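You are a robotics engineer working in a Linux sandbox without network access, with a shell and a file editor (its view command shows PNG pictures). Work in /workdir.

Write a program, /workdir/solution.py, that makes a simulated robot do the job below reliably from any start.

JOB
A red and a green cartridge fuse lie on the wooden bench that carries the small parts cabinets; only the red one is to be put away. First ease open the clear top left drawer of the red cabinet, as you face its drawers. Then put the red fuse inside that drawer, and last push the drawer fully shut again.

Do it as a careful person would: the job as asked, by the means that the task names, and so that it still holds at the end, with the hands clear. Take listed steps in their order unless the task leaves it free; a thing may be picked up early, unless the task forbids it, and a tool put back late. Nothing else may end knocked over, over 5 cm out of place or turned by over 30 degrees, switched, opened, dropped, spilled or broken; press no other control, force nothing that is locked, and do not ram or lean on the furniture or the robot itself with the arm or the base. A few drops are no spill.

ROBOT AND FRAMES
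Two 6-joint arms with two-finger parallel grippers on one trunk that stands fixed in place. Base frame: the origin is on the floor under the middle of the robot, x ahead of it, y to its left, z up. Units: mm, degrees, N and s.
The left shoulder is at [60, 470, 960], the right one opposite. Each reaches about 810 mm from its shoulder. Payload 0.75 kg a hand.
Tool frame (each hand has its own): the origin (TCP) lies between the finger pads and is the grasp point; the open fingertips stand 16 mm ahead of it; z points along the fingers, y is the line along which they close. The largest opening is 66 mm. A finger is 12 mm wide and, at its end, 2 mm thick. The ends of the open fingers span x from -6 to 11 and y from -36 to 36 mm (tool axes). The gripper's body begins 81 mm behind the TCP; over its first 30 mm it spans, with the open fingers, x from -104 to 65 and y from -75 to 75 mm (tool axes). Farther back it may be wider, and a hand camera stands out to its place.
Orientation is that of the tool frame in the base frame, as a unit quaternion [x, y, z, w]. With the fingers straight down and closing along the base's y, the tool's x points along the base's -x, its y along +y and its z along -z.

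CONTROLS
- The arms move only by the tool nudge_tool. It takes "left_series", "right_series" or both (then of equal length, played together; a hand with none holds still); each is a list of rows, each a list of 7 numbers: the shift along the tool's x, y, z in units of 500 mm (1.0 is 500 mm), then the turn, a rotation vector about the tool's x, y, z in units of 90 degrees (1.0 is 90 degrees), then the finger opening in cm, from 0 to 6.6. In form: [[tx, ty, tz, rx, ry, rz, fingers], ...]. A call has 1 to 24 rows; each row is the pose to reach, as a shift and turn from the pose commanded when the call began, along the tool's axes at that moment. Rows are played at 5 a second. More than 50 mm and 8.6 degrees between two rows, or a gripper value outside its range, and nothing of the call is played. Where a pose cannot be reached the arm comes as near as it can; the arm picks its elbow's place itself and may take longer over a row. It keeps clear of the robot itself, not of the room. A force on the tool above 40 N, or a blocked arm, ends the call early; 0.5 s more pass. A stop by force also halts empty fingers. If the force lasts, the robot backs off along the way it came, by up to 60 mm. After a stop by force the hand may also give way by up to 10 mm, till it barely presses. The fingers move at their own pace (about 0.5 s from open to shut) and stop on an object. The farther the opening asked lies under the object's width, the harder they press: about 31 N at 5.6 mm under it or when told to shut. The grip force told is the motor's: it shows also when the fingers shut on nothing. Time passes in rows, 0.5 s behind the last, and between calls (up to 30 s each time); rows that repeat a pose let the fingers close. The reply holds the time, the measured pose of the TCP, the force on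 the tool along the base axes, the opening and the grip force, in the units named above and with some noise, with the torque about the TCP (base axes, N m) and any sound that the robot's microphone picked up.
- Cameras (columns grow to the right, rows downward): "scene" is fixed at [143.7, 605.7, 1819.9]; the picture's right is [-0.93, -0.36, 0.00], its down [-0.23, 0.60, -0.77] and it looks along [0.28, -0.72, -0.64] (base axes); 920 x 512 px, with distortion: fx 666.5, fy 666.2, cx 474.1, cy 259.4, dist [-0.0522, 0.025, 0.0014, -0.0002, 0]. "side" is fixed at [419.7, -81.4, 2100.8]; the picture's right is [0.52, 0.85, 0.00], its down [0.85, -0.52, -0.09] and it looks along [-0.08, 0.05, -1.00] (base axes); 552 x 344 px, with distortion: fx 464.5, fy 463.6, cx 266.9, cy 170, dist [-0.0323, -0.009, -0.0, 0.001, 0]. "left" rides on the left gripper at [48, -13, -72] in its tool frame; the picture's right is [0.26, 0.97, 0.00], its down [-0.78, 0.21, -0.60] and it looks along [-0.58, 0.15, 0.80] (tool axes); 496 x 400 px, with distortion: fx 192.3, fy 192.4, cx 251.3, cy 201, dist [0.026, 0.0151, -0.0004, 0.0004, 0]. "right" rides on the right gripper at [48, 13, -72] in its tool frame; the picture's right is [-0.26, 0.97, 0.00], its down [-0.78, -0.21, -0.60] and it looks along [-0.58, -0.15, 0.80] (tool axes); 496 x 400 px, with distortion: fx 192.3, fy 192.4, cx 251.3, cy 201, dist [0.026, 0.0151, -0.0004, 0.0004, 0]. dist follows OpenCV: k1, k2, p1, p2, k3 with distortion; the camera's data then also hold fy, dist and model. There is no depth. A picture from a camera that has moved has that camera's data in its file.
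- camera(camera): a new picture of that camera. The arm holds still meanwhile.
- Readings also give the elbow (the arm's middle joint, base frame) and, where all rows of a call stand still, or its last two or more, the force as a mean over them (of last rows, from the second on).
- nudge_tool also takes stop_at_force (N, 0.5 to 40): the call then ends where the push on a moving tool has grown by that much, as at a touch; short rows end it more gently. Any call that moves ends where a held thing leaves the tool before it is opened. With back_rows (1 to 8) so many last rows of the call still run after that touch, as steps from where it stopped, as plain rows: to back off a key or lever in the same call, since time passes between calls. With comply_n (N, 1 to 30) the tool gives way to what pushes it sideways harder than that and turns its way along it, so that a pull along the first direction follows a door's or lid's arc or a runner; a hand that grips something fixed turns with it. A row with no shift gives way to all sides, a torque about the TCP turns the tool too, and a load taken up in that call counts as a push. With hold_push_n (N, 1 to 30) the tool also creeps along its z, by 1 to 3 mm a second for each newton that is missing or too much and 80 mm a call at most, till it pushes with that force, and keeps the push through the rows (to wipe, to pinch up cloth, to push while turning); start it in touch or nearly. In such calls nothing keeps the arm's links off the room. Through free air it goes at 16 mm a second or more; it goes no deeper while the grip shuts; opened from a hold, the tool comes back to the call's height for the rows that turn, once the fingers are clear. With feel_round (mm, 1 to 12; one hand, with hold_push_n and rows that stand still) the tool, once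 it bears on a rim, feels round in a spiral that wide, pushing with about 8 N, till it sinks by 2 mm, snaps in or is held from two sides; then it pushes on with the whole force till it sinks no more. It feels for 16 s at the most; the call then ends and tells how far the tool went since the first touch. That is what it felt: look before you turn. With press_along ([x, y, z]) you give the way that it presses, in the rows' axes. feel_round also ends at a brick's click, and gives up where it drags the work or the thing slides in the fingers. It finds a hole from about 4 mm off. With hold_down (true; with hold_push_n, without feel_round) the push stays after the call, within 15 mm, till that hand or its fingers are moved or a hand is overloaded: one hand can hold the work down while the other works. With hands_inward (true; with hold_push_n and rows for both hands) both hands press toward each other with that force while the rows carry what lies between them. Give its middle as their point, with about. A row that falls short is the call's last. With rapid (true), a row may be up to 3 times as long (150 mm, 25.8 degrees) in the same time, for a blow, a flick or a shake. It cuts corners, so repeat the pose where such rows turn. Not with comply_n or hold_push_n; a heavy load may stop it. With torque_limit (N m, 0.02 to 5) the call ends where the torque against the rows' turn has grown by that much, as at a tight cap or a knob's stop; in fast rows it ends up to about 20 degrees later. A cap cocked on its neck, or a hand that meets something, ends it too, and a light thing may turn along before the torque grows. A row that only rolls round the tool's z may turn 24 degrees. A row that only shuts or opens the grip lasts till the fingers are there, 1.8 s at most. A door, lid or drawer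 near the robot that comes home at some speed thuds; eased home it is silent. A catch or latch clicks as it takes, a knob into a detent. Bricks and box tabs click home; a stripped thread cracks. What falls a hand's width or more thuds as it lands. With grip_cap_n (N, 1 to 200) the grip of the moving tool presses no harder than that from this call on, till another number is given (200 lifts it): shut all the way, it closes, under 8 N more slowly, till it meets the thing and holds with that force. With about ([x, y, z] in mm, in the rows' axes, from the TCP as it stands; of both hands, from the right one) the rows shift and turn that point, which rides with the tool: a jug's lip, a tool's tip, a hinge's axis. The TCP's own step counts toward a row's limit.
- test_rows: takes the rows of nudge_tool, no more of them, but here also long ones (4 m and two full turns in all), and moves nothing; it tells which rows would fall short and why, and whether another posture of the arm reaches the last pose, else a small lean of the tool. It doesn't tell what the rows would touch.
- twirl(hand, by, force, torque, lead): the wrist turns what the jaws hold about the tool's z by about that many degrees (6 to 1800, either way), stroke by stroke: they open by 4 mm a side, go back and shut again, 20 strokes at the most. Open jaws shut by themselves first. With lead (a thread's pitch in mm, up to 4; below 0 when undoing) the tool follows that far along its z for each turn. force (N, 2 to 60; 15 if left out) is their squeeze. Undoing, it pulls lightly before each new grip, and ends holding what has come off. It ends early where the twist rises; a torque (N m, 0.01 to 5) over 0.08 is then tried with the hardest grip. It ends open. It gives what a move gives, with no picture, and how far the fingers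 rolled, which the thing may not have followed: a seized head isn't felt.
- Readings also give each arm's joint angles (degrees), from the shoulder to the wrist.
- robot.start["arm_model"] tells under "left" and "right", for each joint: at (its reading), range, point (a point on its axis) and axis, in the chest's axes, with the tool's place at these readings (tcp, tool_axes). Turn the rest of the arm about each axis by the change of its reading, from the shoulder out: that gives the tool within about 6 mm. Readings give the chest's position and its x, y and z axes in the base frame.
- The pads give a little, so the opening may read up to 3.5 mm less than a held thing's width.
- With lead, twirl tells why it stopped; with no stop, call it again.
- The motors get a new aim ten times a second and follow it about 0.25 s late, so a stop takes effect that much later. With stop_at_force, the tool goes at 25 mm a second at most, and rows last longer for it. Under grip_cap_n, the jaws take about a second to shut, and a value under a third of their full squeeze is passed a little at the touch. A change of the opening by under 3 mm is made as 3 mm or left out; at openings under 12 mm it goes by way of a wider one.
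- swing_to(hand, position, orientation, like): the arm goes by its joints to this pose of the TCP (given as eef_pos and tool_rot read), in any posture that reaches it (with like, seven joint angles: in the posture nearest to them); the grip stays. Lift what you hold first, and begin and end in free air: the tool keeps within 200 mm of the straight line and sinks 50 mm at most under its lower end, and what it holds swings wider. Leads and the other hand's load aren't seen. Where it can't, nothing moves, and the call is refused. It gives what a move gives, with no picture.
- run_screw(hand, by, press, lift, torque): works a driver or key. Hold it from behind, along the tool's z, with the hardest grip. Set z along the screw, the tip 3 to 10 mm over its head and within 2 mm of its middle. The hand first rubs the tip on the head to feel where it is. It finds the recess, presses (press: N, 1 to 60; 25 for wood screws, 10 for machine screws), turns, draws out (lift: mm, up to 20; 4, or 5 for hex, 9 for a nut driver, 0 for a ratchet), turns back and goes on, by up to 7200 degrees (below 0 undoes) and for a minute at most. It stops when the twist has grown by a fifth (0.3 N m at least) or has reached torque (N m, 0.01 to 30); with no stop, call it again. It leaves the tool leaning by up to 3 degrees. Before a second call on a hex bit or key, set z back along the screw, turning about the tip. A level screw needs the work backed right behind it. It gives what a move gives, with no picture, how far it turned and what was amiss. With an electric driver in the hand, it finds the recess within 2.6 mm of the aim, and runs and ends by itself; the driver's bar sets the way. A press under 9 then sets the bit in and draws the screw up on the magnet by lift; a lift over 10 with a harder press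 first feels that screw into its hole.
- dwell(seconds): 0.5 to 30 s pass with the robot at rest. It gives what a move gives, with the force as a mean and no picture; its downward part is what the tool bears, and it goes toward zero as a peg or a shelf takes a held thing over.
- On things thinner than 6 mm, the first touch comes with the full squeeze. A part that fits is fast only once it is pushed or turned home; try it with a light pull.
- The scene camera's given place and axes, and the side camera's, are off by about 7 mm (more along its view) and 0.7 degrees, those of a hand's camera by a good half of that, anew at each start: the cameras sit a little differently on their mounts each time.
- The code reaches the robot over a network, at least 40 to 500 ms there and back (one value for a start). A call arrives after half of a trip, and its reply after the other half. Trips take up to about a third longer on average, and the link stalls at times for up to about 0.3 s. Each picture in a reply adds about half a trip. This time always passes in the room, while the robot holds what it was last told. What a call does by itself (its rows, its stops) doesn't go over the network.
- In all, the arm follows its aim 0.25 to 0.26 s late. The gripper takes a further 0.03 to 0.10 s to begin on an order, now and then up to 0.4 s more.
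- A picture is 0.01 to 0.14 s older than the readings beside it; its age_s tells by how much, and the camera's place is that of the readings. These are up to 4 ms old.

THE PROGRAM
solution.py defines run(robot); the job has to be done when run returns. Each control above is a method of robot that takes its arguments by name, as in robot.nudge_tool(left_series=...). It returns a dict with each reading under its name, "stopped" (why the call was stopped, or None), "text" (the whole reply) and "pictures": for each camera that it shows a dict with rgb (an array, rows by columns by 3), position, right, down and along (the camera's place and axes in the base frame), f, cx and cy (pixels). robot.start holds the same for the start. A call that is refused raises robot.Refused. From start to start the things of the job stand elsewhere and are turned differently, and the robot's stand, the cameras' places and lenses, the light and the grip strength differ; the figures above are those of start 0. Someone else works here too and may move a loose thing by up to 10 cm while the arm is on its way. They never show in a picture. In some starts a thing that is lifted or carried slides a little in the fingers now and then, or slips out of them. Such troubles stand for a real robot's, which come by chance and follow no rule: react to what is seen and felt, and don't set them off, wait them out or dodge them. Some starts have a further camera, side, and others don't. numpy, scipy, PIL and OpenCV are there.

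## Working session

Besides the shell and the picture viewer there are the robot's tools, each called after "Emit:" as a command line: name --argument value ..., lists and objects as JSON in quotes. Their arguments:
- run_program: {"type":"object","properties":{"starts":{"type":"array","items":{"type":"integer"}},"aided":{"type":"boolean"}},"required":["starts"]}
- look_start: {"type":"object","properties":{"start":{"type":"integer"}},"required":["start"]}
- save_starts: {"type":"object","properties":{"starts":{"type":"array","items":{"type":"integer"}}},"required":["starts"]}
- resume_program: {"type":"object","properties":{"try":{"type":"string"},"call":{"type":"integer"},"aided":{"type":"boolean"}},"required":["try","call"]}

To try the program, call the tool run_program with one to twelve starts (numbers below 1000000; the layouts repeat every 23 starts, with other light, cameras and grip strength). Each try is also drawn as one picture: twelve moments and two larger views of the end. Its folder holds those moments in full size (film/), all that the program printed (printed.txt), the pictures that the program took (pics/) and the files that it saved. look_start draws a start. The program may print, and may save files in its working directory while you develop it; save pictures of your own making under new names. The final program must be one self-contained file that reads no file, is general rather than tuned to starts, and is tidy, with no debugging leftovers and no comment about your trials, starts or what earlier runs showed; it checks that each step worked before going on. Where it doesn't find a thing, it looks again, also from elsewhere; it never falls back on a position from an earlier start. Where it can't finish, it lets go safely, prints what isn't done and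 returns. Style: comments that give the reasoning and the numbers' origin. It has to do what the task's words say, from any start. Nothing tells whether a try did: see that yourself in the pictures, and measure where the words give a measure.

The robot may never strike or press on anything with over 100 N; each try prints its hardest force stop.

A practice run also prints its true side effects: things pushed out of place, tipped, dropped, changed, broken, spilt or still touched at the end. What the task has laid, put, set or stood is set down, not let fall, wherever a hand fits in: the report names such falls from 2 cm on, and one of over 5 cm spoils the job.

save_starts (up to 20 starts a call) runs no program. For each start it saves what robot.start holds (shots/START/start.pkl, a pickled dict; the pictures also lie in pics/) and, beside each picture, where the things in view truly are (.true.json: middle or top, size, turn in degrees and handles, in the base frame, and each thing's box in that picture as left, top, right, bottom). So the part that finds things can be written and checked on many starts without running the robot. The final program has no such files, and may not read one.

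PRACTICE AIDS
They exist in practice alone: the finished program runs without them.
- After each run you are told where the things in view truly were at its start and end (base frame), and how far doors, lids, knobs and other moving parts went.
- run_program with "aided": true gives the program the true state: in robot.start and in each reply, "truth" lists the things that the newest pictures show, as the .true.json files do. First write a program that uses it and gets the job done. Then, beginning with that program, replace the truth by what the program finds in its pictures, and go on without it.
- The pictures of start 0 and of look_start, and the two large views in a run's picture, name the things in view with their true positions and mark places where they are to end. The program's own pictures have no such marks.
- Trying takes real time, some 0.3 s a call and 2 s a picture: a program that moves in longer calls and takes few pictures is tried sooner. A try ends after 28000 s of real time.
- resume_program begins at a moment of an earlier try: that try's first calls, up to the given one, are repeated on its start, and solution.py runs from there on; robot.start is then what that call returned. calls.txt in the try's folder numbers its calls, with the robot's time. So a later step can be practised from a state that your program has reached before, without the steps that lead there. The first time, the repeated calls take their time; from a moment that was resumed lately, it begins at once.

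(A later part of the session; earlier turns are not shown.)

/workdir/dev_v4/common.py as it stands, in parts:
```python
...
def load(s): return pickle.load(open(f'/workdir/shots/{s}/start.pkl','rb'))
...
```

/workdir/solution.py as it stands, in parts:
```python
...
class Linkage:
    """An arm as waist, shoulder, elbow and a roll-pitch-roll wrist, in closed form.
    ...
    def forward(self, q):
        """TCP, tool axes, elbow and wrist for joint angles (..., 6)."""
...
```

```bash
cd /workdir/dev; grep -n "settle\|\.trim" p*.py | grep -v "^p0"; cat > an6.py <<'E'
import pickle,glob,numpy as np,sys
np.set_printoptions(precision=1,suppress=True,linewidth=200)
sys.path.insert(0,'..')
import solution as S
st=pickle.load(open('../shots/10/start.pkl','rb'))
link=S.Linkage(st,'right')
rows=[]
for f in sorted(glob.glob('../runs/0[12]*/log.pkl')):
    if int(f.split('/')[2][:3])<16: continue
    L=pickle.load(open(f,'rb'))
    prev={}
    for e in L:
        if e['kind']!='move' or 'missed' not in e: continue
        p=prev.get(e['arm']); prev[e['arm']]=e
        if p is None: continue
        step=np.linalg.norm(link.forward(e['goal'])[0]-link.forward(p['goal'])[0])
        rows.append(dict(f=f.split('/')[2],step=step,dq=np.degrees(e['goal']-p['goal']),pway=p['way'],pmissed=p['missed'],ptouch=p['touch'],perr=np.degrees(p['reading']-p['goal']),**{k:e[k] for k in ('goal','way','touch','reading','trim','missed','held','arm')}))
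pickle.dump(rows,open('moves.pkl','wb'))
print(len(rows),len({r['f'] for r in rows}))
for lo,hi in ((0,.3),(.3,2),(2,5),(5,12),(12,40),(40,100),(100,2000)):
    R=[r for r in rows if lo<=r['step']<hi and not r['touch'] and r['goal'][2]>26*S.DEG]
    if R:
        m=np.array([np.linalg.norm(r['missed']) for r in R]);pm=np.array([np.linalg.norm(r['pmissed']) for r in R])
        print(lo,hi,len(R),'miss pct',np.percentile(m,[50,90,99,100]),'before',np.percentile(pm,[50,90]),'trim',np.percentile([np.linalg.norm(r['trim']) for r in R],[50,90,100]))
for r in rows:
    if r['step']<5 and not r['touch']:
        print(r['f'],'step %.1f'%r['step'],'dq',r['dq'][:3].round(2).tolist(),r['pway'][:3],r['way'][:3],'missed',r['pmissed'],'->',r['missed'],'err',r['perr'][1:3],np.degrees(r['reading']-r['goal'])[1:3],'bend %.0f'%np.degrees(r['goal'][2]))
E
python an6.py | cut -c1-200 | head -120
```

```text
p3_arm.py:44:        self.trim = np.zeros(3)
p3_arm.py:197:        self.aim, self.trim = self.reading, np.zeros(3)
p3_arm.py:214:            tcp += self.trim
p3_arm.py:288:            self.trim = np.clip(self.trim + 0.35 * missed, -5, 5)
p3_arm.py:309:    def settle(self, stance, within, pace=12.0):
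p5_job.py:181:            if within_limits and arm.settle(near, 2.5):
p5_job.py:183:                if arm.settle(near, 2.0):
2040 46
0 0.3 116 miss pct [3.4 4.9 7.8 8. ] before [3.3 4.9] trim [1.7 3.5 5.8]
0.3 2 47 miss pct [1.8 3.5 5.3 5.6] before [1.6 2.4] trim [0.7 1.5 3.9]
2 5 1 miss pct [4.8 4.8 4.8 4.8] before [1.1 1.1] trim [0.9 0.9 0.9]
5 12 6 miss pct [1.4 4.2 4.8 4.8] before [2.  3.8] trim [0.8 1.2 1.4]
12 40 197 miss pct [1.4 3.2 5.9 6.5] before [1.7 3.9] trim [0.6 2.  5.3]
40 100 118 miss pct [1.7 3.2 4.3 6.2] before [4.4 6.6] trim [0.7 1.4 5.3]
100 2000 379 miss pct [1.4 2.9 5.2 7.2] before [1.6 3.6] trim [0.7 1.8 5.8]
016_start0 step 0.6 dq [0.0, -0.06, 0.0] [-1.  1. -1.] [ 0. -1.  0.] missed [ 0.8 -0.7  0.1] -> [ 0.5  0.5 -3.4] err [-0. -0.] [-0.3 -0.2] bend 66
016_start0 step 0.0 dq [0.0, 0.0, 0.0] [ 0. -1.  0.] [0. 0. 0.] missed [ 0.5  0.5 -3.4] -> [ 0.5  0.6 -3.6] err [-0.3 -0.2] [-0.3 -0.2] bend 66
016_start0 step 0.0 dq [0.0, 0.0, 0.0] [0. 0. 0.] [0. 0. 0.] missed [ 0.5  0.6 -3.6] -> [ 0.4  0.5 -3.8] err [-0.3 -0.2] [-0.3 -0.2] bend 66
016_start0 step 0.0 dq [0.0, 0.0, 0.0] [0. 0. 0.] [0. 0. 0.] missed [ 0.4  0.5 -3.8] -> [ 0.4  0.5 -3.9] err [-0.3 -0.2] [-0.3 -0.1] bend 66
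016_start4 step 1.0 dq [-0.06, -0.14, 0.2] [-1.  1. -1.] [-1. -1.  1.] missed [ 1.5 -0.3  0.6] -> [ 0.8  0.4 -3.1] err [0.  0.1] [-0.2 -0. ] bend 61
016_start4 step 0.0 dq [0.0, 0.0, 0.0] [-1. -1.  1.] [0. 0. 0.] missed [ 0.8  0.4 -3.1] -> [ 0.7  0.4 -3.1] err [-0.2 -0. ] [-0.3 -0.1] bend 61
016_start4 step 0.0 dq [0.0, 0.0, 0.0] [0. 0. 0.] [0. 0. 0.] missed [ 0.7  0.4 -3.1] -> [ 0.6  0.5 -3.2] err [-0.3 -0.1] [-0.3 -0.1] bend 61
016_start4 step 0.0 dq [0.0, 0.0, 0.0] [0. 0. 0.] [0. 0. 0.] missed [ 0.6  0.5 -3.2] -> [ 0.6  0.5 -3.2] err [-0.3 -0.1] [-0.3 -0.1] bend 61
016_start4 step 4.7 dq [1.18, 0.58, 0.78] [ 1.  1. -1.] [1. 1. 1.] missed [ 1.  -0.   0.6] -> [-0.7 -0.3  4.9] err [-0.2  0.3] [0.2 0.5] bend 26
016_start4 step 0.8 dq [0.0, 0.0, 0.0] [-1.  1. -1.] [-0. -0.  0.] missed [ 1.3 -0.3  0.6] -> [ 1.1 -0.4 -0.2] err [-0.   0.2] [-0.1  0.2] bend 71
017_start0 step 0.7 dq [0.0, 0.0, 0.11] [-1.  1. -1.] [ 0. -0.  1.] missed [-0.5 -1.7 -0.2] -> [-0.2 -1.   0.7] err [ 0.2 -0.4] [ 0.1 -0.1] bend 80
017_start17 step 0.5 dq [0.0, 0.0, 0.07] [-1.  1. -1.] [-0. -0.  1.] missed [ 0.3 -0.7 -0.6] -> [ 0.2 -0.7 -1.4] err [ 0.  -0.3] [ 0.1 -0.3] bend 58
017_start17 step 3.1 dq [0.21, -0.23, 0.81] [ 1.  1. -1.] [ 1. -1.  1.] missed [-0.5  1.9  3. ] -> [ 1.2  3.5 -2.3] err [-0.7  1.8] [-1.4  2.1] bend 25
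017_start17 step 1.0 dq [0.06, -0.16, 0.31] [-1.  1. -1.] [ 1. -1.  1.] missed [0.7 1.1 1.7] -> [ 1.   1.1 -1.5] err [-0.1  0.6] [-0.3  0.3] bend 75
017_start17 step 0.0 dq [0.0, 0.0, 0.0] [ 1. -1.  1.] [0. 0. 0.] missed [ 1.   1.1 -1.5] -> [ 0.9  1.1 -1.9] err [-0.3  0.3] [-0.3  0.3] bend 75
017_start17 step 0.0 dq [0.0, 0.0, 0.0] [0. 0. 0.] [0. 0. 0.] missed [ 0.9  1.1 -1.9] -> [ 0.5  0.9 -2.4] err [-0.3  0.3] [-0.3  0.1] bend 75
017_start17 step 0.0 dq [0.0, 0.0, 0.0] [0. 0. 0.] [0. 0. 0.] missed [ 0.5  0.9 -2.4] -> [ 0.4  0.7 -2.8] err [-0.3  0.1] [-0.3  0.1] bend 75
017_start2 step 1.1 dq [0.0, -0.13, 0.0] [-1.  1. -1.] [ 0. -1.  0.] missed [0.1 0.3 2.5] -> [-0.3 -0.4  1.2] err [ 0.2 -0.1] [ 0.2 -0.2] bend 66
017_start2 step 0.6 dq [0.0, 0.0, 0.0] [-1.  1. -1.] [ 0. -0. -0.] missed [ 0.1 -1.4 -1.3] -> [-0.1 -1.2 -1.4] err [ 0.2 -0.5] [ 0.1 -0.4] bend 80
017_start21 step 0.3 dq [0.0, -0.06, 0.11] [-1.  1. -1.] [-0. -1.  1.] missed [ 1.1  0.7 -1. ] -> [ 0.8  0.6 -1.5] err [-0.3  0.2] [-0.3  0.1] bend 69
017_start21 step 0.0 dq [0.0, 0.0, 0.0] [-0. -1.  1.] [-0.  0.  0.] missed [ 0.8  0.6 -1.5] -> [ 0.4  0.4 -2. ] err [-0.3  0.1] [-0.2 -0.1] bend 69
017_start21 step 0.0 dq [0.0, 0.0, 0.0] [-0.  0.  0.] [-0.  0.  0.] missed [ 0.4  0.4 -2. ] -> [ 0.4  0.3 -2.4] err [-0.2 -0.1] [-0.2 -0.2] bend 69
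017_start21 step 0.0 dq [0.0, 0.0, 0.0] [-0.  0.  0.] [-0.  0.  0.] missed [ 0.4  0.3 -2.4] -> [ 0.3  0.4 -2.4] err [-0.2 -0.2] [-0.3 -0.1] bend 69
017_start21 step 3.8 dq [0.3, 0.47, 0.0] [-1.  1. -1.] [ 1.  1. -0.] missed [ 0.4 -0.2  2.8] -> [ 1.6  1.3 -4.3] err [-0.2  0.8] [ 0.2 -1.3] bend 26
017_start21 step 0.5 dq [0.0, 0.1, -0.3] [-1.  1. -1.] [-0.  1. -1.] missed [ 1.3 -0.1  1.7] -> [0.4 0.2 1.1] err [0.  0.4] [-0.   0.3] bend 81
017_start5 step 1.0 dq [-0.12, -0.15, 0.0] [-1.  1. -1.] [-1. -1.  0.] missed [-0.3 -0.1  1.6] -> [0.4 1.4 0.4] err [-0.   0.2] [-0.2  0.1] bend 107
017_start6 step 1.5 dq [-0.07, -0.21, 0.17] [-1. -1.  1.] [-1. -1.  1.] missed [1.2 1.2 2.1] -> [ 1.7  1.5 -0.4] err [-0.6  1.3] [-1.   1.6] bend 25
017_start6 step 0.3 dq [0.0, 0.12, -0.18] [-1.  1. -1.] [ 0.  1. -1.] missed [-0.  -2.3  0.9] -> [ 0.3 -0.9  2.3] err [ 0.4 -0.2] [ 0.3 -0.1] bend 80
017_start6 step 0.0 dq [0.0, 0.0, 0.0] [ 0.  1. -1.] [0. 0. 0.] missed [ 0.3 -0.9  2.3] -> [ 0.3 -0.6  2.6] err [ 0.3 -0.1] [0.3 0. ] bend 80
017_start6 step 0.0 dq [0.0, 0.0, 0.0] [0. 0. 0.] [0. 0. 0.] missed [ 0.3 -0.6  2.6] -> [ 0.2 -0.5  2.4] err [0.3 0. ] [0.3 0. ] bend 80
017_start6 step 0.0 dq [0.0, 0.0, 0.0] [0. 0. 0.] [0. 0. 0.] missed [ 0.2 -0.5  2.4] -> [ 0.2 -0.4  2.1] err [0.3 0. ] [0.2 0. ] bend 80
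017_start9 step 0.3 dq [0.0, 0.06, -0.13] [ 1.  1. -1.] [-0.  1. -1.] missed [-0.6  1.2  1.1] -> [-0.6  1.   1.2] err [ 0.4 -0.6] [ 0.2 -0.3] bend 47
019_start306 step 0.0 dq [0.0, 0.0, 0.0] [-1.  1. -1.] [0. 0. 0.] missed [-0.3 -1.3  0.7] -> [-0.2 -1.   0. ] err [ 0.3 -0.6] [ 0.2 -0.5] bend 49
019_start306 step 0.0 dq [0.0, 0.0, 0.0] [-1.  1. -1.] [-0.  0. -0.] missed [ 1.2  0.9 -0.4] -> [ 0.7  0.6 -1.7] err [-0.2  0.2] [-0.1  0. ] bend 65
019_start306 step 0.0 dq [0.0, 0.0, 0.0] [-0.  0. -0.] [-0.  0. -0.] missed [ 0.7  0.6 -1.7] -> [ 0.5  0.4 -3.3] err [-0.1  0. ] [-0.2 -0.3] bend 65
019_start306 step 0.0 dq [0.0, 0.0, 0.0] [-0.  0. -0.] [-0.  0. -0.] missed [ 0.5  0.4 -3.3] -> [ 0.3  0.5 -3.5] err [-0.2 -0.3] [-0.2 -0.3] bend 65
019_start306 step 0.0 dq [0.0, 0.0, 0.0] [-0.  0. -0.] [-0.  0. -0.] missed [ 0.3  0.5 -3.5] -> [ 0.1  0.4 -3.6] err [-0.2 -0.3] [-0.2 -0.3] bend 65
019_start308 step 2.8 dq [-0.26, -0.38, -0.1] [ 1.  1. -1.] [-1. -1. -1.] missed [1.1 0.2 0.2] -> [ 0.1 -0.5 -4.8] err [-0.  -0.1] [-0.4 -0.2] bend 46
019_start308 step 0.0 dq [0.0, 0.0, 0.0] [-1. -1. -1.] [0. 0. 0.] missed [ 0.1 -0.5 -4.8] -> [ 0.1 -0.6 -4.5] err [-0.4 -0.2] [-0.4 -0.1] bend 46
019_start308 step 0.0 dq [0.0, 0.0, 0.0] [0. 0. 0.] [0. 0. 0.] missed [ 0.1 -0.6 -4.5] -> [ 0.4 -0.3 -4.2] err [-0.4 -0.1] [-0.3 -0.1] bend 46
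019_start308 step 0.0 dq [0.0, 0.0, 0.0] [0. 0. 0.] [0. 0. 0.] missed [ 0.4 -0.3 -4.2] -> [ 0.4 -0.3 -3.9] err [-0.3 -0.1] [-0.4  0.1] bend 46
019_start308 step 0.7 dq [0.0, 0.07, 0.0] [ 1.  1. -1.] [-0.  1. -0.] missed [-1.1 -0.7 -0.7] -> [-1.5  0.6  2.7] err [-0.1  0. ] [ 0.3 -0.1] bend 62
019_start308 step 0.0 dq [0.0, 0.0, 0.0] [-0.  1. -0.] [-0.  0. -0.] missed [-1.5  0.6  2.7] -> [-0.4  1.3  2.3] err [ 0.3 -0.1] [ 0.4 -0.2] bend 62
019_start308 step 0.0 dq [0.0, 0.0, 0.0] [-0.  0. -0.] [-0.  0. -0.] missed [-0.4  1.3  2.3] -> [-0.3  1.1  2. ] err [ 0.4 -0.2] [ 0.3 -0.1] bend 62
019_start308 step 0.0 dq [0.0, 0.0, 0.0] [-0.  0. -0.] [-0.  0. -0.] missed [-0.3  1.1  2. ] -> [-0.4  0.8  1.8] err [ 0.3 -0.1] [ 0.2 -0.1] bend 62
019_start309 step 0.6 dq [0.0, -0.14, 0.21] [-1.  1. -1.] [-0. -1.  1.] missed [ 0.5 -1.1  0.9] -> [ 0.4 -0.2 -1.8] err [ 0.3 -0.3] [-0.1 -0.2] bend 60
019_start309 step 0.6 dq [0.0, -0.11, 0.0] [-1.  1. -1.] [-0. -1. -0.] missed [-0.5 -0.8  1. ] -> [-0.2  1.1 -4.9] err [ 0.2 -0.2] [-0.5 -0.1] bend 69
019_start309 step 0.0 dq [0.0, 0.0, 0.0] [-0. -1. -0.] [-0.  0. -0.] missed [-0.2  1.1 -4.9] -> [-0.2  1.1 -4.8] err [-0.5 -0.1] [-0.5 -0.1] bend 69
019_start309 step 0.0 dq [0.0, 0.0, 0.0] [-0.  0. -0.] [-0.  0. -0.] missed [-0.2  1.1 -4.8] -> [-0.1  1.1 -4.7] err [-0.5 -0.1] [-0.5 -0.1] bend 69
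019_start309 step 0.0 dq [0.0, 0.0, 0.0] [-0.  0. -0.] [-0.  0. -0.] missed [-0.1  1.1 -4.7] -> [ 0.   1.1 -4.4] err [-0.5 -0.1] [-0.5 -0.2] bend 69
019_start321 step 0.0 dq [0.0, 0.0, 0.0] [-1.  1. -1.] [ 0. -0. -0.] missed [0.2 0.2 1.5] -> [0.1 0.1 0.7] err [0.1 0.1] [0. 0.] bend 65
019_start329 step 1.3 dq [-0.1, 0.12, -0.2] [ 1.  1. -1.] [-1.  1. -1.] missed [-1.1 -0.4 -0.5] -> [-0.3 -0.1 -0.8] err [ 0.1 -0.3] [-0.1 -0.1] bend 48
020_start460 step 0.9 dq [0.09, -0.09, 0.13] [-1.  1. -1.] [ 1. -1.  1.] missed [ 0.1 -1.2  0.6] -> [ 0.8  0.5 -2.1] err [ 0.3 -0.5] [-0.2  0.1] bend 66
020_start460 step 0.0 dq [0.0, 0.0, 0.0] [ 1. -1.  1.] [0. 0. 0.] missed [ 0.8  0.5 -2.1] -> [ 0.6  0.5 -2.7] err [-0.2  0.1] [-0.2 -0.1] bend 66
020_start460 step 0.0 dq [0.0, 0.0, 0.0] [0. 0. 0.] [0. 0. 0.] missed [ 0.6  0.5 -2.7] -> [ 0.5  0.5 -3.1] err [-0.2 -0.1] [-0.2 -0.1] bend 66
020_start460 step 0.0 dq [0.0, 0.0, 0.0] [0. 0. 0.] [0. 0. 0.] missed [ 0.5  0.5 -3.1] -> [ 0.4  0.4 -3.6] err [-0.2 -0.1] [-0.2 -0.2] bend 66
020_start460 step 2.5 dq [0.63, 0.07, 0.16] [1. 1. 1.] [1. 1. 1.] missed [-0.2 -0.7  2.8] -> [-0.4  1.1 -0.7] err [ 0.5 -0.5] [ 0.4 -1.1] bend 25
020_start460 step 0.7 dq [0.0, 0.0, -0.09] [-1.  1. -1.] [-0. -0. -1.] missed [ 0.4 -1.  -1.5] -> [ 0.  -1.4 -0.3] err [ 0.1 -0.4] [ 0.1 -0.3] bend 79
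020_start461 step 0.9 dq [-0.09, 0.0, -0.19] [-1.  1. -1.] [-1.  0. -1.] missed [-0.2 -0.7 -1. ] -> [-0.2 -0.6 -0.2] err [ 0.2 -0.4] [ 0.1 -0.2] bend 82
020_start462 step 1.3 dq [-0.05, -0.2, 0.26] [-1.  1. -1.] [-1. -1.  1.] missed [0.1 0.2 1.7] -> [ 0.2  1.6 -2.3] err [0.  0.1] [-0.4  0.1] bend 68
020_start462 step 0.0 dq [0.0, 0.0, 0.0] [-1. -1.  1.] [0. 0. 0.] missed [ 0.2  1.6 -2.3] -> [ 0.1  1.2 -3.8] err [-0.4  0.1] [-0.3 -0.2] bend 68
020_start462 step 0.0 dq [0.0, 0.0, 0.0] [0. 0. 0.] [0. 0. 0.] missed [ 0.1  1.2 -3.8] -> [-0.   1.  -4.3] err [-0.3 -0.2] [-0.3 -0.3] bend 68
020_start462 step 0.0 dq [0.0, 0.0, 0.0] [0. 0. 0.] [0. 0. 0.] missed [-0.   1.  -4.3] -> [ 0.1  1.  -4.2] err [-0.3 -0.3] [-0.3 -0.4] bend 68
020_start462 step 0.0 dq [0.0, 0.0, 0.0] [-1.  1. -1.] [0. 0. 0.] missed [ 0.3 -2.2  2.1] -> [ 0.5 -1.8  3. ] err [ 0.4 -0.2] [0.3 0.2] bend 68
020_start462 step 0.0 dq [0.0, 0.0, 0.0] [0. 0. 0.] [0. 0. 0.] missed [ 0.5 -1.8  3. ] -> [-0.2 -1.1  3.1] err [0.3 0.2] [0.3 0.2] bend 68
020_start462 step 0.0 dq [0.0, 0.0, 0.0] [0. 0. 0.] [0. 0. 0.] missed [-0.2 -1.1  3.1] -> [-0.3 -0.7  4. ] err [0.3 0.2] [0.3 0.1] bend 68
020_start462 step 0.0 dq [0.0, 0.0, 0.0] [0. 0. 0.] [-0. -0.  0.] missed [-0.3 -0.7  4. ] -> [-0.4 -0.6  3.8] err [0.3 0.1] [0.3 0.1] bend 68
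020_start462 step 0.0 dq [0.0, 0.0, 0.0] [-0. -0.  0.] [-0. -0.  0.] missed [-0.4 -0.6  3.8] -> [-0.8 -0.5  3.5] err [0.3 0.1] [0.3 0.1] bend 68
020_start462 step 0.0 dq [0.0, 0.0, 0.0] [-0. -0.  0.] [-0. -0.  0.] missed [-0.8 -0.5  3.5] -> [-0.8 -0.3  3.3] err [0.3 0.1] [0.2 0.1] bend 68
020_start462 step 0.0 dq [0.0, 0.0, 0.0] [-0. -0.  0.] [-0. -0.  0.] missed [-0.8 -0.3  3.3] -> [-0.7 -0.1  3.1] err [0.2 0.1] [0.2 0.1] bend 68
020_start462 step 0.0 dq [0.0, 0.0, 0.0] [-1.  1. -1.] [ 0. -0.  0.] missed [ 1.1 -0.6  1.3] -> [ 1.  -0.6  1.1] err [0.  0.2] [0.1 0. ] bend 81
020_start463 step 0.9 dq [0.0, -0.19, 0.3] [-1.  1. -1.] [ 0. -1.  1.] missed [-0.2  0.9  0.5] -> [-0.   1.1 -2.9] err [-0.1  0.3] [-0.3  0.1] bend 60
020_start463 step 0.0 dq [0.0, 0.0, 0.0] [ 0. -1.  1.] [0. 0. 0.] missed [-0.   1.1 -2.9] -> [-0.   1.1 -3.3] err [-0.3  0.1] [-0.3 -0. ] bend 60
020_start463 step 0.0 dq [0.0, 0.0, 0.0] [0. 0. 0.] [0. 0. 0.] missed [-0.   1.1 -3.3] -> [ 0.1  1.1 -3.3] err [-0.3 -0. ] [-0.3 -0. ] bend 60
020_start463 step 0.0 dq [0.0, 0.0, 0.0] [0. 0. 0.] [0. 0. 0.] missed [ 0.1  1.1 -3.3] -> [ 0.3  0.9 -3.4] err [-0.3 -0. ] [-0.3 -0.1] bend 60
020_start463 step 1.8 dq [0.27, -0.09, 0.19] [1. 1. 1.] [ 1. -1.  1.] missed [ 1.4  1.  -2.9] -> [ 0.6  2.2 -1.5] err [-0.1 -0.5] [-0.6  0.6] bend 25
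020_start463 step 0.6 dq [0.0, -0.07, 0.0] [-1.  1. -1.] [ 0. -1.  0.] missed [ 0.1 -0.3  1.7] -> [ 0.2  0.7 -0.3] err [0.2 0. ] [-0.1  0. ] bend 70
020_start464 step 1.0 dq [0.06, 0.0, 0.13] [-1.  1. -1.] [ 1. -0.  1.] missed [-0.6 -2.  -0.8] -> [-0.4 -1.3  2.1] err [ 0.3 -0.6] [ 0.2 -0.1] bend 60
020_start464 step 0.0 dq [0.0, 0.0, 0.0] [ 1. -0.  1.] [ 0. -0.  0.] missed [-0.4 -1.3  2.1] -> [-0.4 -1.1  2.1] err [ 0.2 -0.1] [ 0.2 -0.1] bend 60
020_start464 step 0.0 dq [0.0, 0.0, 0.0] [ 0. -0.  0.] [ 0. -0.  0.] missed [-0.4 -1.1  2.1] -> [-0.3 -0.9  2.1] err [ 0.2 -0.1] [ 0.2 -0. ] bend 60
020_start464 step 0.0 dq [0.0, 0.0, 0.0] [ 0. -0.  0.] [ 0. -0.  0.] missed [-0.3 -0.9  2.1] -> [-0.3 -0.8  2. ] err [ 0.2 -0. ] [0.1 0. ] bend 60
020_start464 step 3.5 dq [-1.3, -0.38, 0.0] [-1.  1. -1.] [-1. -1.  0.] missed [ 0.2 -2.2  8.7] -> [ 2.7  1.8 -4.3] err [0.4 0.7] [-0.9  0.9] bend 24
020_start464 step 0.0 dq [0.0, 0.0, 0.0] [-1.  1. -1.] [0. 0. 0.] missed [ 0.4 -2.1  2.9] -> [ 0.4 -1.8  3.1] err [ 0.4 -0. ] [ 0.4 -0.1] bend 70
020_start464 step 0.0 dq [0.0, 0.0, 0.0] [0. 0. 0.] [0. 0. 0.] missed [ 0.4 -1.8  3.1] -> [ 0.3 -1.6  2.9] err [ 0.4 -0.1] [ 0.3 -0.1] bend 70
020_start464 step 0.0 dq [0.0, 0.0, 0.0] [0. 0. 0.] [0. 0. 0.] missed [ 0.3 -1.6  2.9] -> [ 0.2 -1.5  2.5] err [ 0.3 -0.1] [ 0.3 -0.1] bend 70
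020_start464 step 1.1 dq [0.11, 0.0, 0.0] [0. 0. 0.] [ 1. -0.  0.] missed [ 0.2 -1.5  2.5] -> [-0.6 -0.8  2.2] err [ 0.3 -0.1] [ 0.2 -0.1] bend 70
020_start464 step 0.0 dq [0.0, 0.0, 0.0] [ 1. -0.  0.] [ 0. -0.  0.] missed [-0.6 -0.8  2.2] -> [-0.5 -0.5  2.1] err [ 0.2 -0.1] [0.2 0. ] bend 70
020_start464 step 0.0 dq [0.0, 0.0, 0.0] [ 0. -0.  0.] [ 0. -0.  0.] missed [-0.5 -0.5  2.1] -> [-0.5 -0.3  1.8] err [0.2 0. ] [0.1 0. ] bend 70
020_start464 step 0.0 dq [0.0, 0.0, 0.0] [ 0. -0.  0.] [ 0. -0.  0.] missed [-0.5 -0.3  1.8] -> [-0.7 -0.1  1.6] err [0.1 0. ] [0.1 0.1] bend 70
020_start466 step 0.8 dq [0.0, -0.16, 0.25] [-1.  1. -1.] [-0. -1.  1.] missed [ 0.7 -0.7  0.7] -> [ 1.  -0.  -1.3] err [-0.   0.2] [-0.3  0.2] bend 67
020_start466 step 2.1 dq [0.55, 0.53, -0.44] [-1.  1.  1.] [ 1.  1. -1.] missed [-1.  -1.5  8.3] -> [-0.2  2.1 -2.5] err [0.1 1.1] [-0.1 -0.4] bend 25
020_start466 step 1.3 dq [0.13, -0.11, 0.25] [-1.  1. -1.] [ 1. -1.  1.] missed [-0.2 -0.4  0.3] -> [-0.9  0.2 -0.3] err [ 0.1 -0.1] [-0.2  0.1] bend 80
021_start467 step 1.9 dq [0.0, 0.21, -0.17] [-1.  1. -1.] [-0.  1. -1.] missed [ 0.2 -0.2 -0.6] -> [ 0.5  0.4 -2.4] err [ 0.  -0.1] [-0.2  0. ] bend 48
021_start467 step 0.0 dq [0.0, 0.0, 0.0] [-0.  1. -1.] [-0.  0.  0.] missed [ 0.5  0.4 -2.4] -> [ 0.6  0.4 -2.5] err [-0.2  0. ] [-0.2  0. ] bend 48
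021_start467 step 0.0 dq [0.0, 0.0, 0.0] [-0.  0.  0.] [-0.  0.  0.] missed [ 0.6  0.4 -2.5] -> [ 0.5  0.4 -2.6] err [-0.2  0. ] [-0.2 -0. ] bend 48
021_start467 step 0.0 dq [0.0, 0.0, 0.0] [-0.  0.  0.] [-0.  0.  0.] missed [ 0.5  0.4 -2.6] -> [ 0.5  0.4 -2.5] err [-0.2 -0. ] [-0.2  0. ] bend 48
021_start468 step 1.0 dq [0.0, -0.16, 0.32] [-1.  1. -1.] [-0. -1.  1.] missed [ 0.1 -0.4  0.5] -> [ 0.4  0.9 -4.1] err [ 0.2 -0.1] [-0.3 -0.2] bend 60
021_start468 step 0.0 dq [0.0, 0.0, 0.0] [-0. -1.  1.] [-0.  0.  0.] missed [ 0.4  0.9 -4.1] -> [ 0.4  1.  -4. ] err [-0.3 -0.2] [-0.4 -0. ] bend 60
021_start468 step 0.0 dq [0.0, 0.0, 0.0] [-0.  0.  0.] [-0.  0.  0.] missed [ 0.4  1.  -4. ] -> [ 0.3  1.  -3.8] err [-0.4 -0. ] [-0.3 -0.1] bend 60
021_start468 step 0.0 dq [0.0, 0.0, 0.0] [-0.  0.  0.] [-0.  0.  0.] missed [ 0.3  1.  -3.8] -> [ 0.3  1.  -3.8] err [-0.3 -0.1] [-0.4 -0.1] bend 60
021_start468 step 0.0 dq [0.0, 0.0, 0.0] [-1.  1. -1.] [0. 0. 0.] missed [-0.2 -0.8  2.9] -> [-0.5 -0.9  2.2] err [ 0.4 -0. ] [ 0.4 -0.1] bend 70
021_start468 step 0.0 dq [0.0, 0.0, 0.0] [0. 0. 0.] [0. 0. 0.] missed [-0.5 -0.9  2.2] -> [-0.6 -0.9  1.7] err [ 0.4 -0.1] [ 0.3 -0.2] bend 70
021_start469 step 0.3 dq [0.0, 0.0, -0.13] [ 1.  1. -1.] [ 0.  0. -1.] missed [ 0.6 -0.5 -1.6] -> [ 0.5 -0.5 -4.4] err [-0.2  0.1] [-0.2 -0.2] bend 46
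021_start469 step 0.0 dq [0.0, 0.0, 0.0] [ 0.  0. -1.] [0. 0. 0.] missed [ 0.5 -0.5 -4.4] -> [ 0.4 -0.5 -4.4] err [-0.2 -0.2] [-0.1 -0.5] bend 46
021_start469 step 0.0 dq [0.0, 0.0, 0.0] [0. 0. 0.] [0. 0. 0.] missed [ 0.4 -0.5 -4.4] -> [ 0.4 -0.6 -4.2] err [-0.1 -0.5] [-0.2 -0.3] bend 46
021_start469 step 0.0 dq [0.0, 0.0, 0.0] [0. 0. 0.] [0. 0. 0.] missed [ 0.4 -0.6 -4.2] -> [ 0.4 -0.6 -3.1] err [-0.2 -0.3] [-0.1 -0.2] bend 46
021_start470 step 2.5 dq [-0.15, -0.33, 0.0] [-1.  1.  1.] [-1. -1. -0.] missed [-0.1 -1.2  5.2] -> [0.2 0.1 0.6] err [-0.   0.9] [ 0.1 -0.3] bend 26
021_start471 step 0.7 dq [0.07, 0.0, 0.0] [-1.  1. -1.] [ 1. -0. -0.] missed [ 0.1 -0.9  1.4] -> [-0.3 -0.2  1.4] err [ 0.1 -0. ] [0.1 0.1] bend 74
021_start471 step 4.9 dq [-0.05, 0.0, 0.0] [-1.  1. -1.] [-1.  0. -0.] missed [-0.3 -1.7  2.5] -> [ 0.2 -0.3  0.9] err [ 0.3 -0. ] [ 0.3 -0.5] bend 25
021_start471 step 0.6 dq [0.0, -0.07, 0.0] [-1.  1. -1.] [ 0. -1.  0.] missed [ 0.5 -0.6  0.9] -> [ 0.6  0.6 -2.7] err [ 0.1 -0.1] [-0.3 -0.1] bend 84
021_start471 step 0.0 dq [0.0, 0.0, 0.0] [ 0. -1.  0.] [0. 0. 0.] missed [ 0.6  0.6 -2.7] -> [ 0.6  0.6 -2.8] err [-0.3 -0.1] [-0.3 -0.1] bend 84
021_start471 step 0.0 dq [0.0, 0.0, 0.0] [0. 0. 0.] [0. 0. 0.] missed [ 0.6  0.6 -2.8] -> [ 0.5  0.5 -2.8] err [-0.3 -0.1] [-0.3 -0.1] bend 84
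```

```bash
cd /workdir/dev; cat > an7.py <<'E'
import pickle,numpy as np,sys,itertools
np.set_printoptions(precision=2,suppress=True,linewidth=200)
sys.path.insert(0,'..')
import solution as S
st=pickle.load(open('../shots/10/start.pkl','rb'))
link=S.Linkage(st,'right')
rows=pickle.load(open('moves.pkl','rb'))
seqs={}
for r in rows: seqs.setdefault((r['f'],r['arm']),[]).append(r)
def jac(q):
    t=link.forward(q)[0]
    return np.array([(link.forward(q+S.DEG*0.01*np.eye(6)[k])[0]-t)*100 for k in range(3)]).T
def ev(name,policy):
    E=[];En=[]
    for s in seqs.values():
        p=policy()
        for r in s:
            raw=r['missed']+r['trim']
            ok=not r['touch'] and r['goal'][2]>26*S.DEG
            pred=p.predict(r)
            if ok and r['step']>12:
                E.append(raw-pred)
                if r['step']<40: En.append(raw-pred)
            if ok: p.update(r,raw)
    f=lambda E:np.r_[np.sqrt((np.array(E)**2).mean(0)),np.percentile(np.linalg.norm(E,axis=1),[50,90,99,100])]
    print('%-22s'%name,f(E),f(En))
def trim(g,least):
    class P:
        def __init__(s): s.t=np.zeros(3)
        def predict(s,r): return s.t
        def update(s,r,raw):
            if r['step']>least: s.t=s.t+g*(raw-s.t)
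    return P
def kal(sig,noise,drift):
    class P:
        def __init__(s): s.x=np.zeros(6); s.P=np.diag(np.array(sig)**2)
        def H(s,r):
            J=jac(r['goal']); return np.c_[J,J*r['way'][:3]]
        def predict(s,r): return s.H(r)@s.x
        def update(s,r,raw):
            if r['step']<12: return
            H=s.H(r); s.P=s.P+np.diag((np.array(sig)*drift)**2)
            K=s.P@H.T@np.linalg.inv(H@s.P@H.T+np.eye(3)*noise**2)
            s.x=s.x+K@(raw-H@s.x); s.P=s.P-K@H@s.P
    return P
ev('none',trim(0,0))
for g in (0.15,0.25,0.35,0.5): ev('trim %g >12'%g,trim(g,12))
print('actual',np.percentile([np.linalg.norm(r['missed']) for r in rows if not r['touch'] and r['goal'][2]>26*S.DEG and r['step']>12],[50,90,99,100]))
for noise in (0.7,1.2):
  for drift in (0.1,0.3): ev('kal %g %g'%(noise,drift),kal([.03,.12,.12,.03,.12,.12],noise,drift))
E
python an7.py
```

```text
none                   [0.65 0.69 1.36 1.23 2.54 4.39 6.83] [0.68 0.76 1.22 1.17 2.25 3.88 6.83]
trim 0.15 >12          [0.64 0.7  1.36 1.24 2.45 4.45 6.6 ] [0.66 0.74 1.25 1.16 2.28 4.38 6.6 ]
trim 0.25 >12          [0.65 0.71 1.39 1.28 2.52 4.57 6.28] [0.67 0.75 1.3  1.23 2.29 4.63 6.28]
trim 0.35 >12          [0.66 0.73 1.42 1.34 2.57 4.72 5.88] [0.68 0.76 1.34 1.26 2.54 4.83 5.88]
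trim 0.5 >12           [0.69 0.76 1.48 1.39 2.68 4.81 5.91] [0.69 0.79 1.42 1.34 2.67 5.06 5.27]
actual [1.43 3.06 5.45 7.16]
kal 0.7 0.1            [0.66 0.68 1.3  1.26 2.33 4.01 6.11] [0.65 0.73 1.26 1.22 2.25 4.03 6.11]
kal 0.7 0.3            [0.66 0.69 1.34 1.29 2.51 4.08 5.93] [0.66 0.74 1.31 1.24 2.5  4.09 5.93]
kal 1.2 0.1            [0.65 0.67 1.26 1.2  2.32 4.04 6.33] [0.66 0.72 1.23 1.2  2.25 4.07 6.33]
kal 1.2 0.3            [0.65 0.67 1.28 1.22 2.36 4.05 6.14] [0.65 0.72 1.25 1.21 2.33 4.07 6.14]
```

```bash
cd /workdir/dev; grep -n "touch\b\|touch=\|trim\|settle" p*.py mock.py | cut -c1-170
```

```text
p0_debug.py:15:def debug_move(arm, way, touch, missed):  #DEBUG
p0_debug.py:16:    LOG.append(dict(kind="move", arm=arm.name, goal=arm.aim, way=way, touch=touch, reading=arm.reading, trim=arm.trim.copy(), missed=missed, held=arm.held 
p0_debug.py:17:    if touch or np.linalg.norm(missed) > 3: say("    move", "T" if touch else "", arm.pose()[0], "err", -missed, "trim", arm.trim, way[:3], "F", arm.force,
p3_arm.py:44:        self.trim = np.zeros(3)
p3_arm.py:143:        When landing, the fingers and what they hold may touch the bench.
p3_arm.py:197:        self.aim, self.trim = self.reading, np.zeros(3)
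p3_arm.py:214:            tcp += self.trim
p3_arm.py:264:    def move(self, path, pace=28.0, touch=False):
p3_arm.py:267:        What is missed in free air, that is without touch, goes into the trim.
p3_arm.py:286:        debug_move(self, self.way, touch, missed)  #DEBUG
p3_arm.py:287:        if not touch and self.aim[2] > STEADY_BEND:
p3_arm.py:288:            self.trim = np.clip(self.trim + 0.35 * missed, -5, 5)
p3_arm.py:291:    def follow(self, stances, pace, touch=False):
p3_arm.py:292:        return self.move(self.joints(np.array(stances))[0], pace, touch)
p3_arm.py:309:    def settle(self, stance, within, pace=12.0):
p3_arm.py:327:            self.move(goal - over * per_mm, 5, touch=True)
p3_arm.py:335:        2 to 4 N, so it tells of a light touch when the hand makes less than half a stride
p3_arm.py:341:            if not self.follow(goal, 6, touch=True):
p4_plan.py:199:    if gap < -2.5 or strain > 5 or fall > 30:   # the soft arm yields 2.5 mm to a light touch
p5_job.py:166:        self.placer.follow(self.tab_line(*outs), pace, touch=True)
p5_job.py:181:            if within_limits and arm.settle(near, 2.5):
p5_job.py:183:                if arm.settle(near, 2.0):
p5_job.py:298:        """Come down from the hover until the fingertips, or the fuse, touch the bench."""
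p5_job.py:300:        arm.follow([back_off(stance, 12), back_off(stance, 3)], 6, touch=True)
p5_job.py:360:        arm.follow(way[-2:1:-1], 8, touch=True)
p5_job.py:365:            arm.follow(way[2:0:-1], 5, touch=True)
p5_job.py:373:            if arm.follow(way[way[:, 2] > min(arm.pose()[0][2], way[-2, 2])], 7, touch=True):
mock.py:10:def m_move(s,path,pace=28,touch=False):
```

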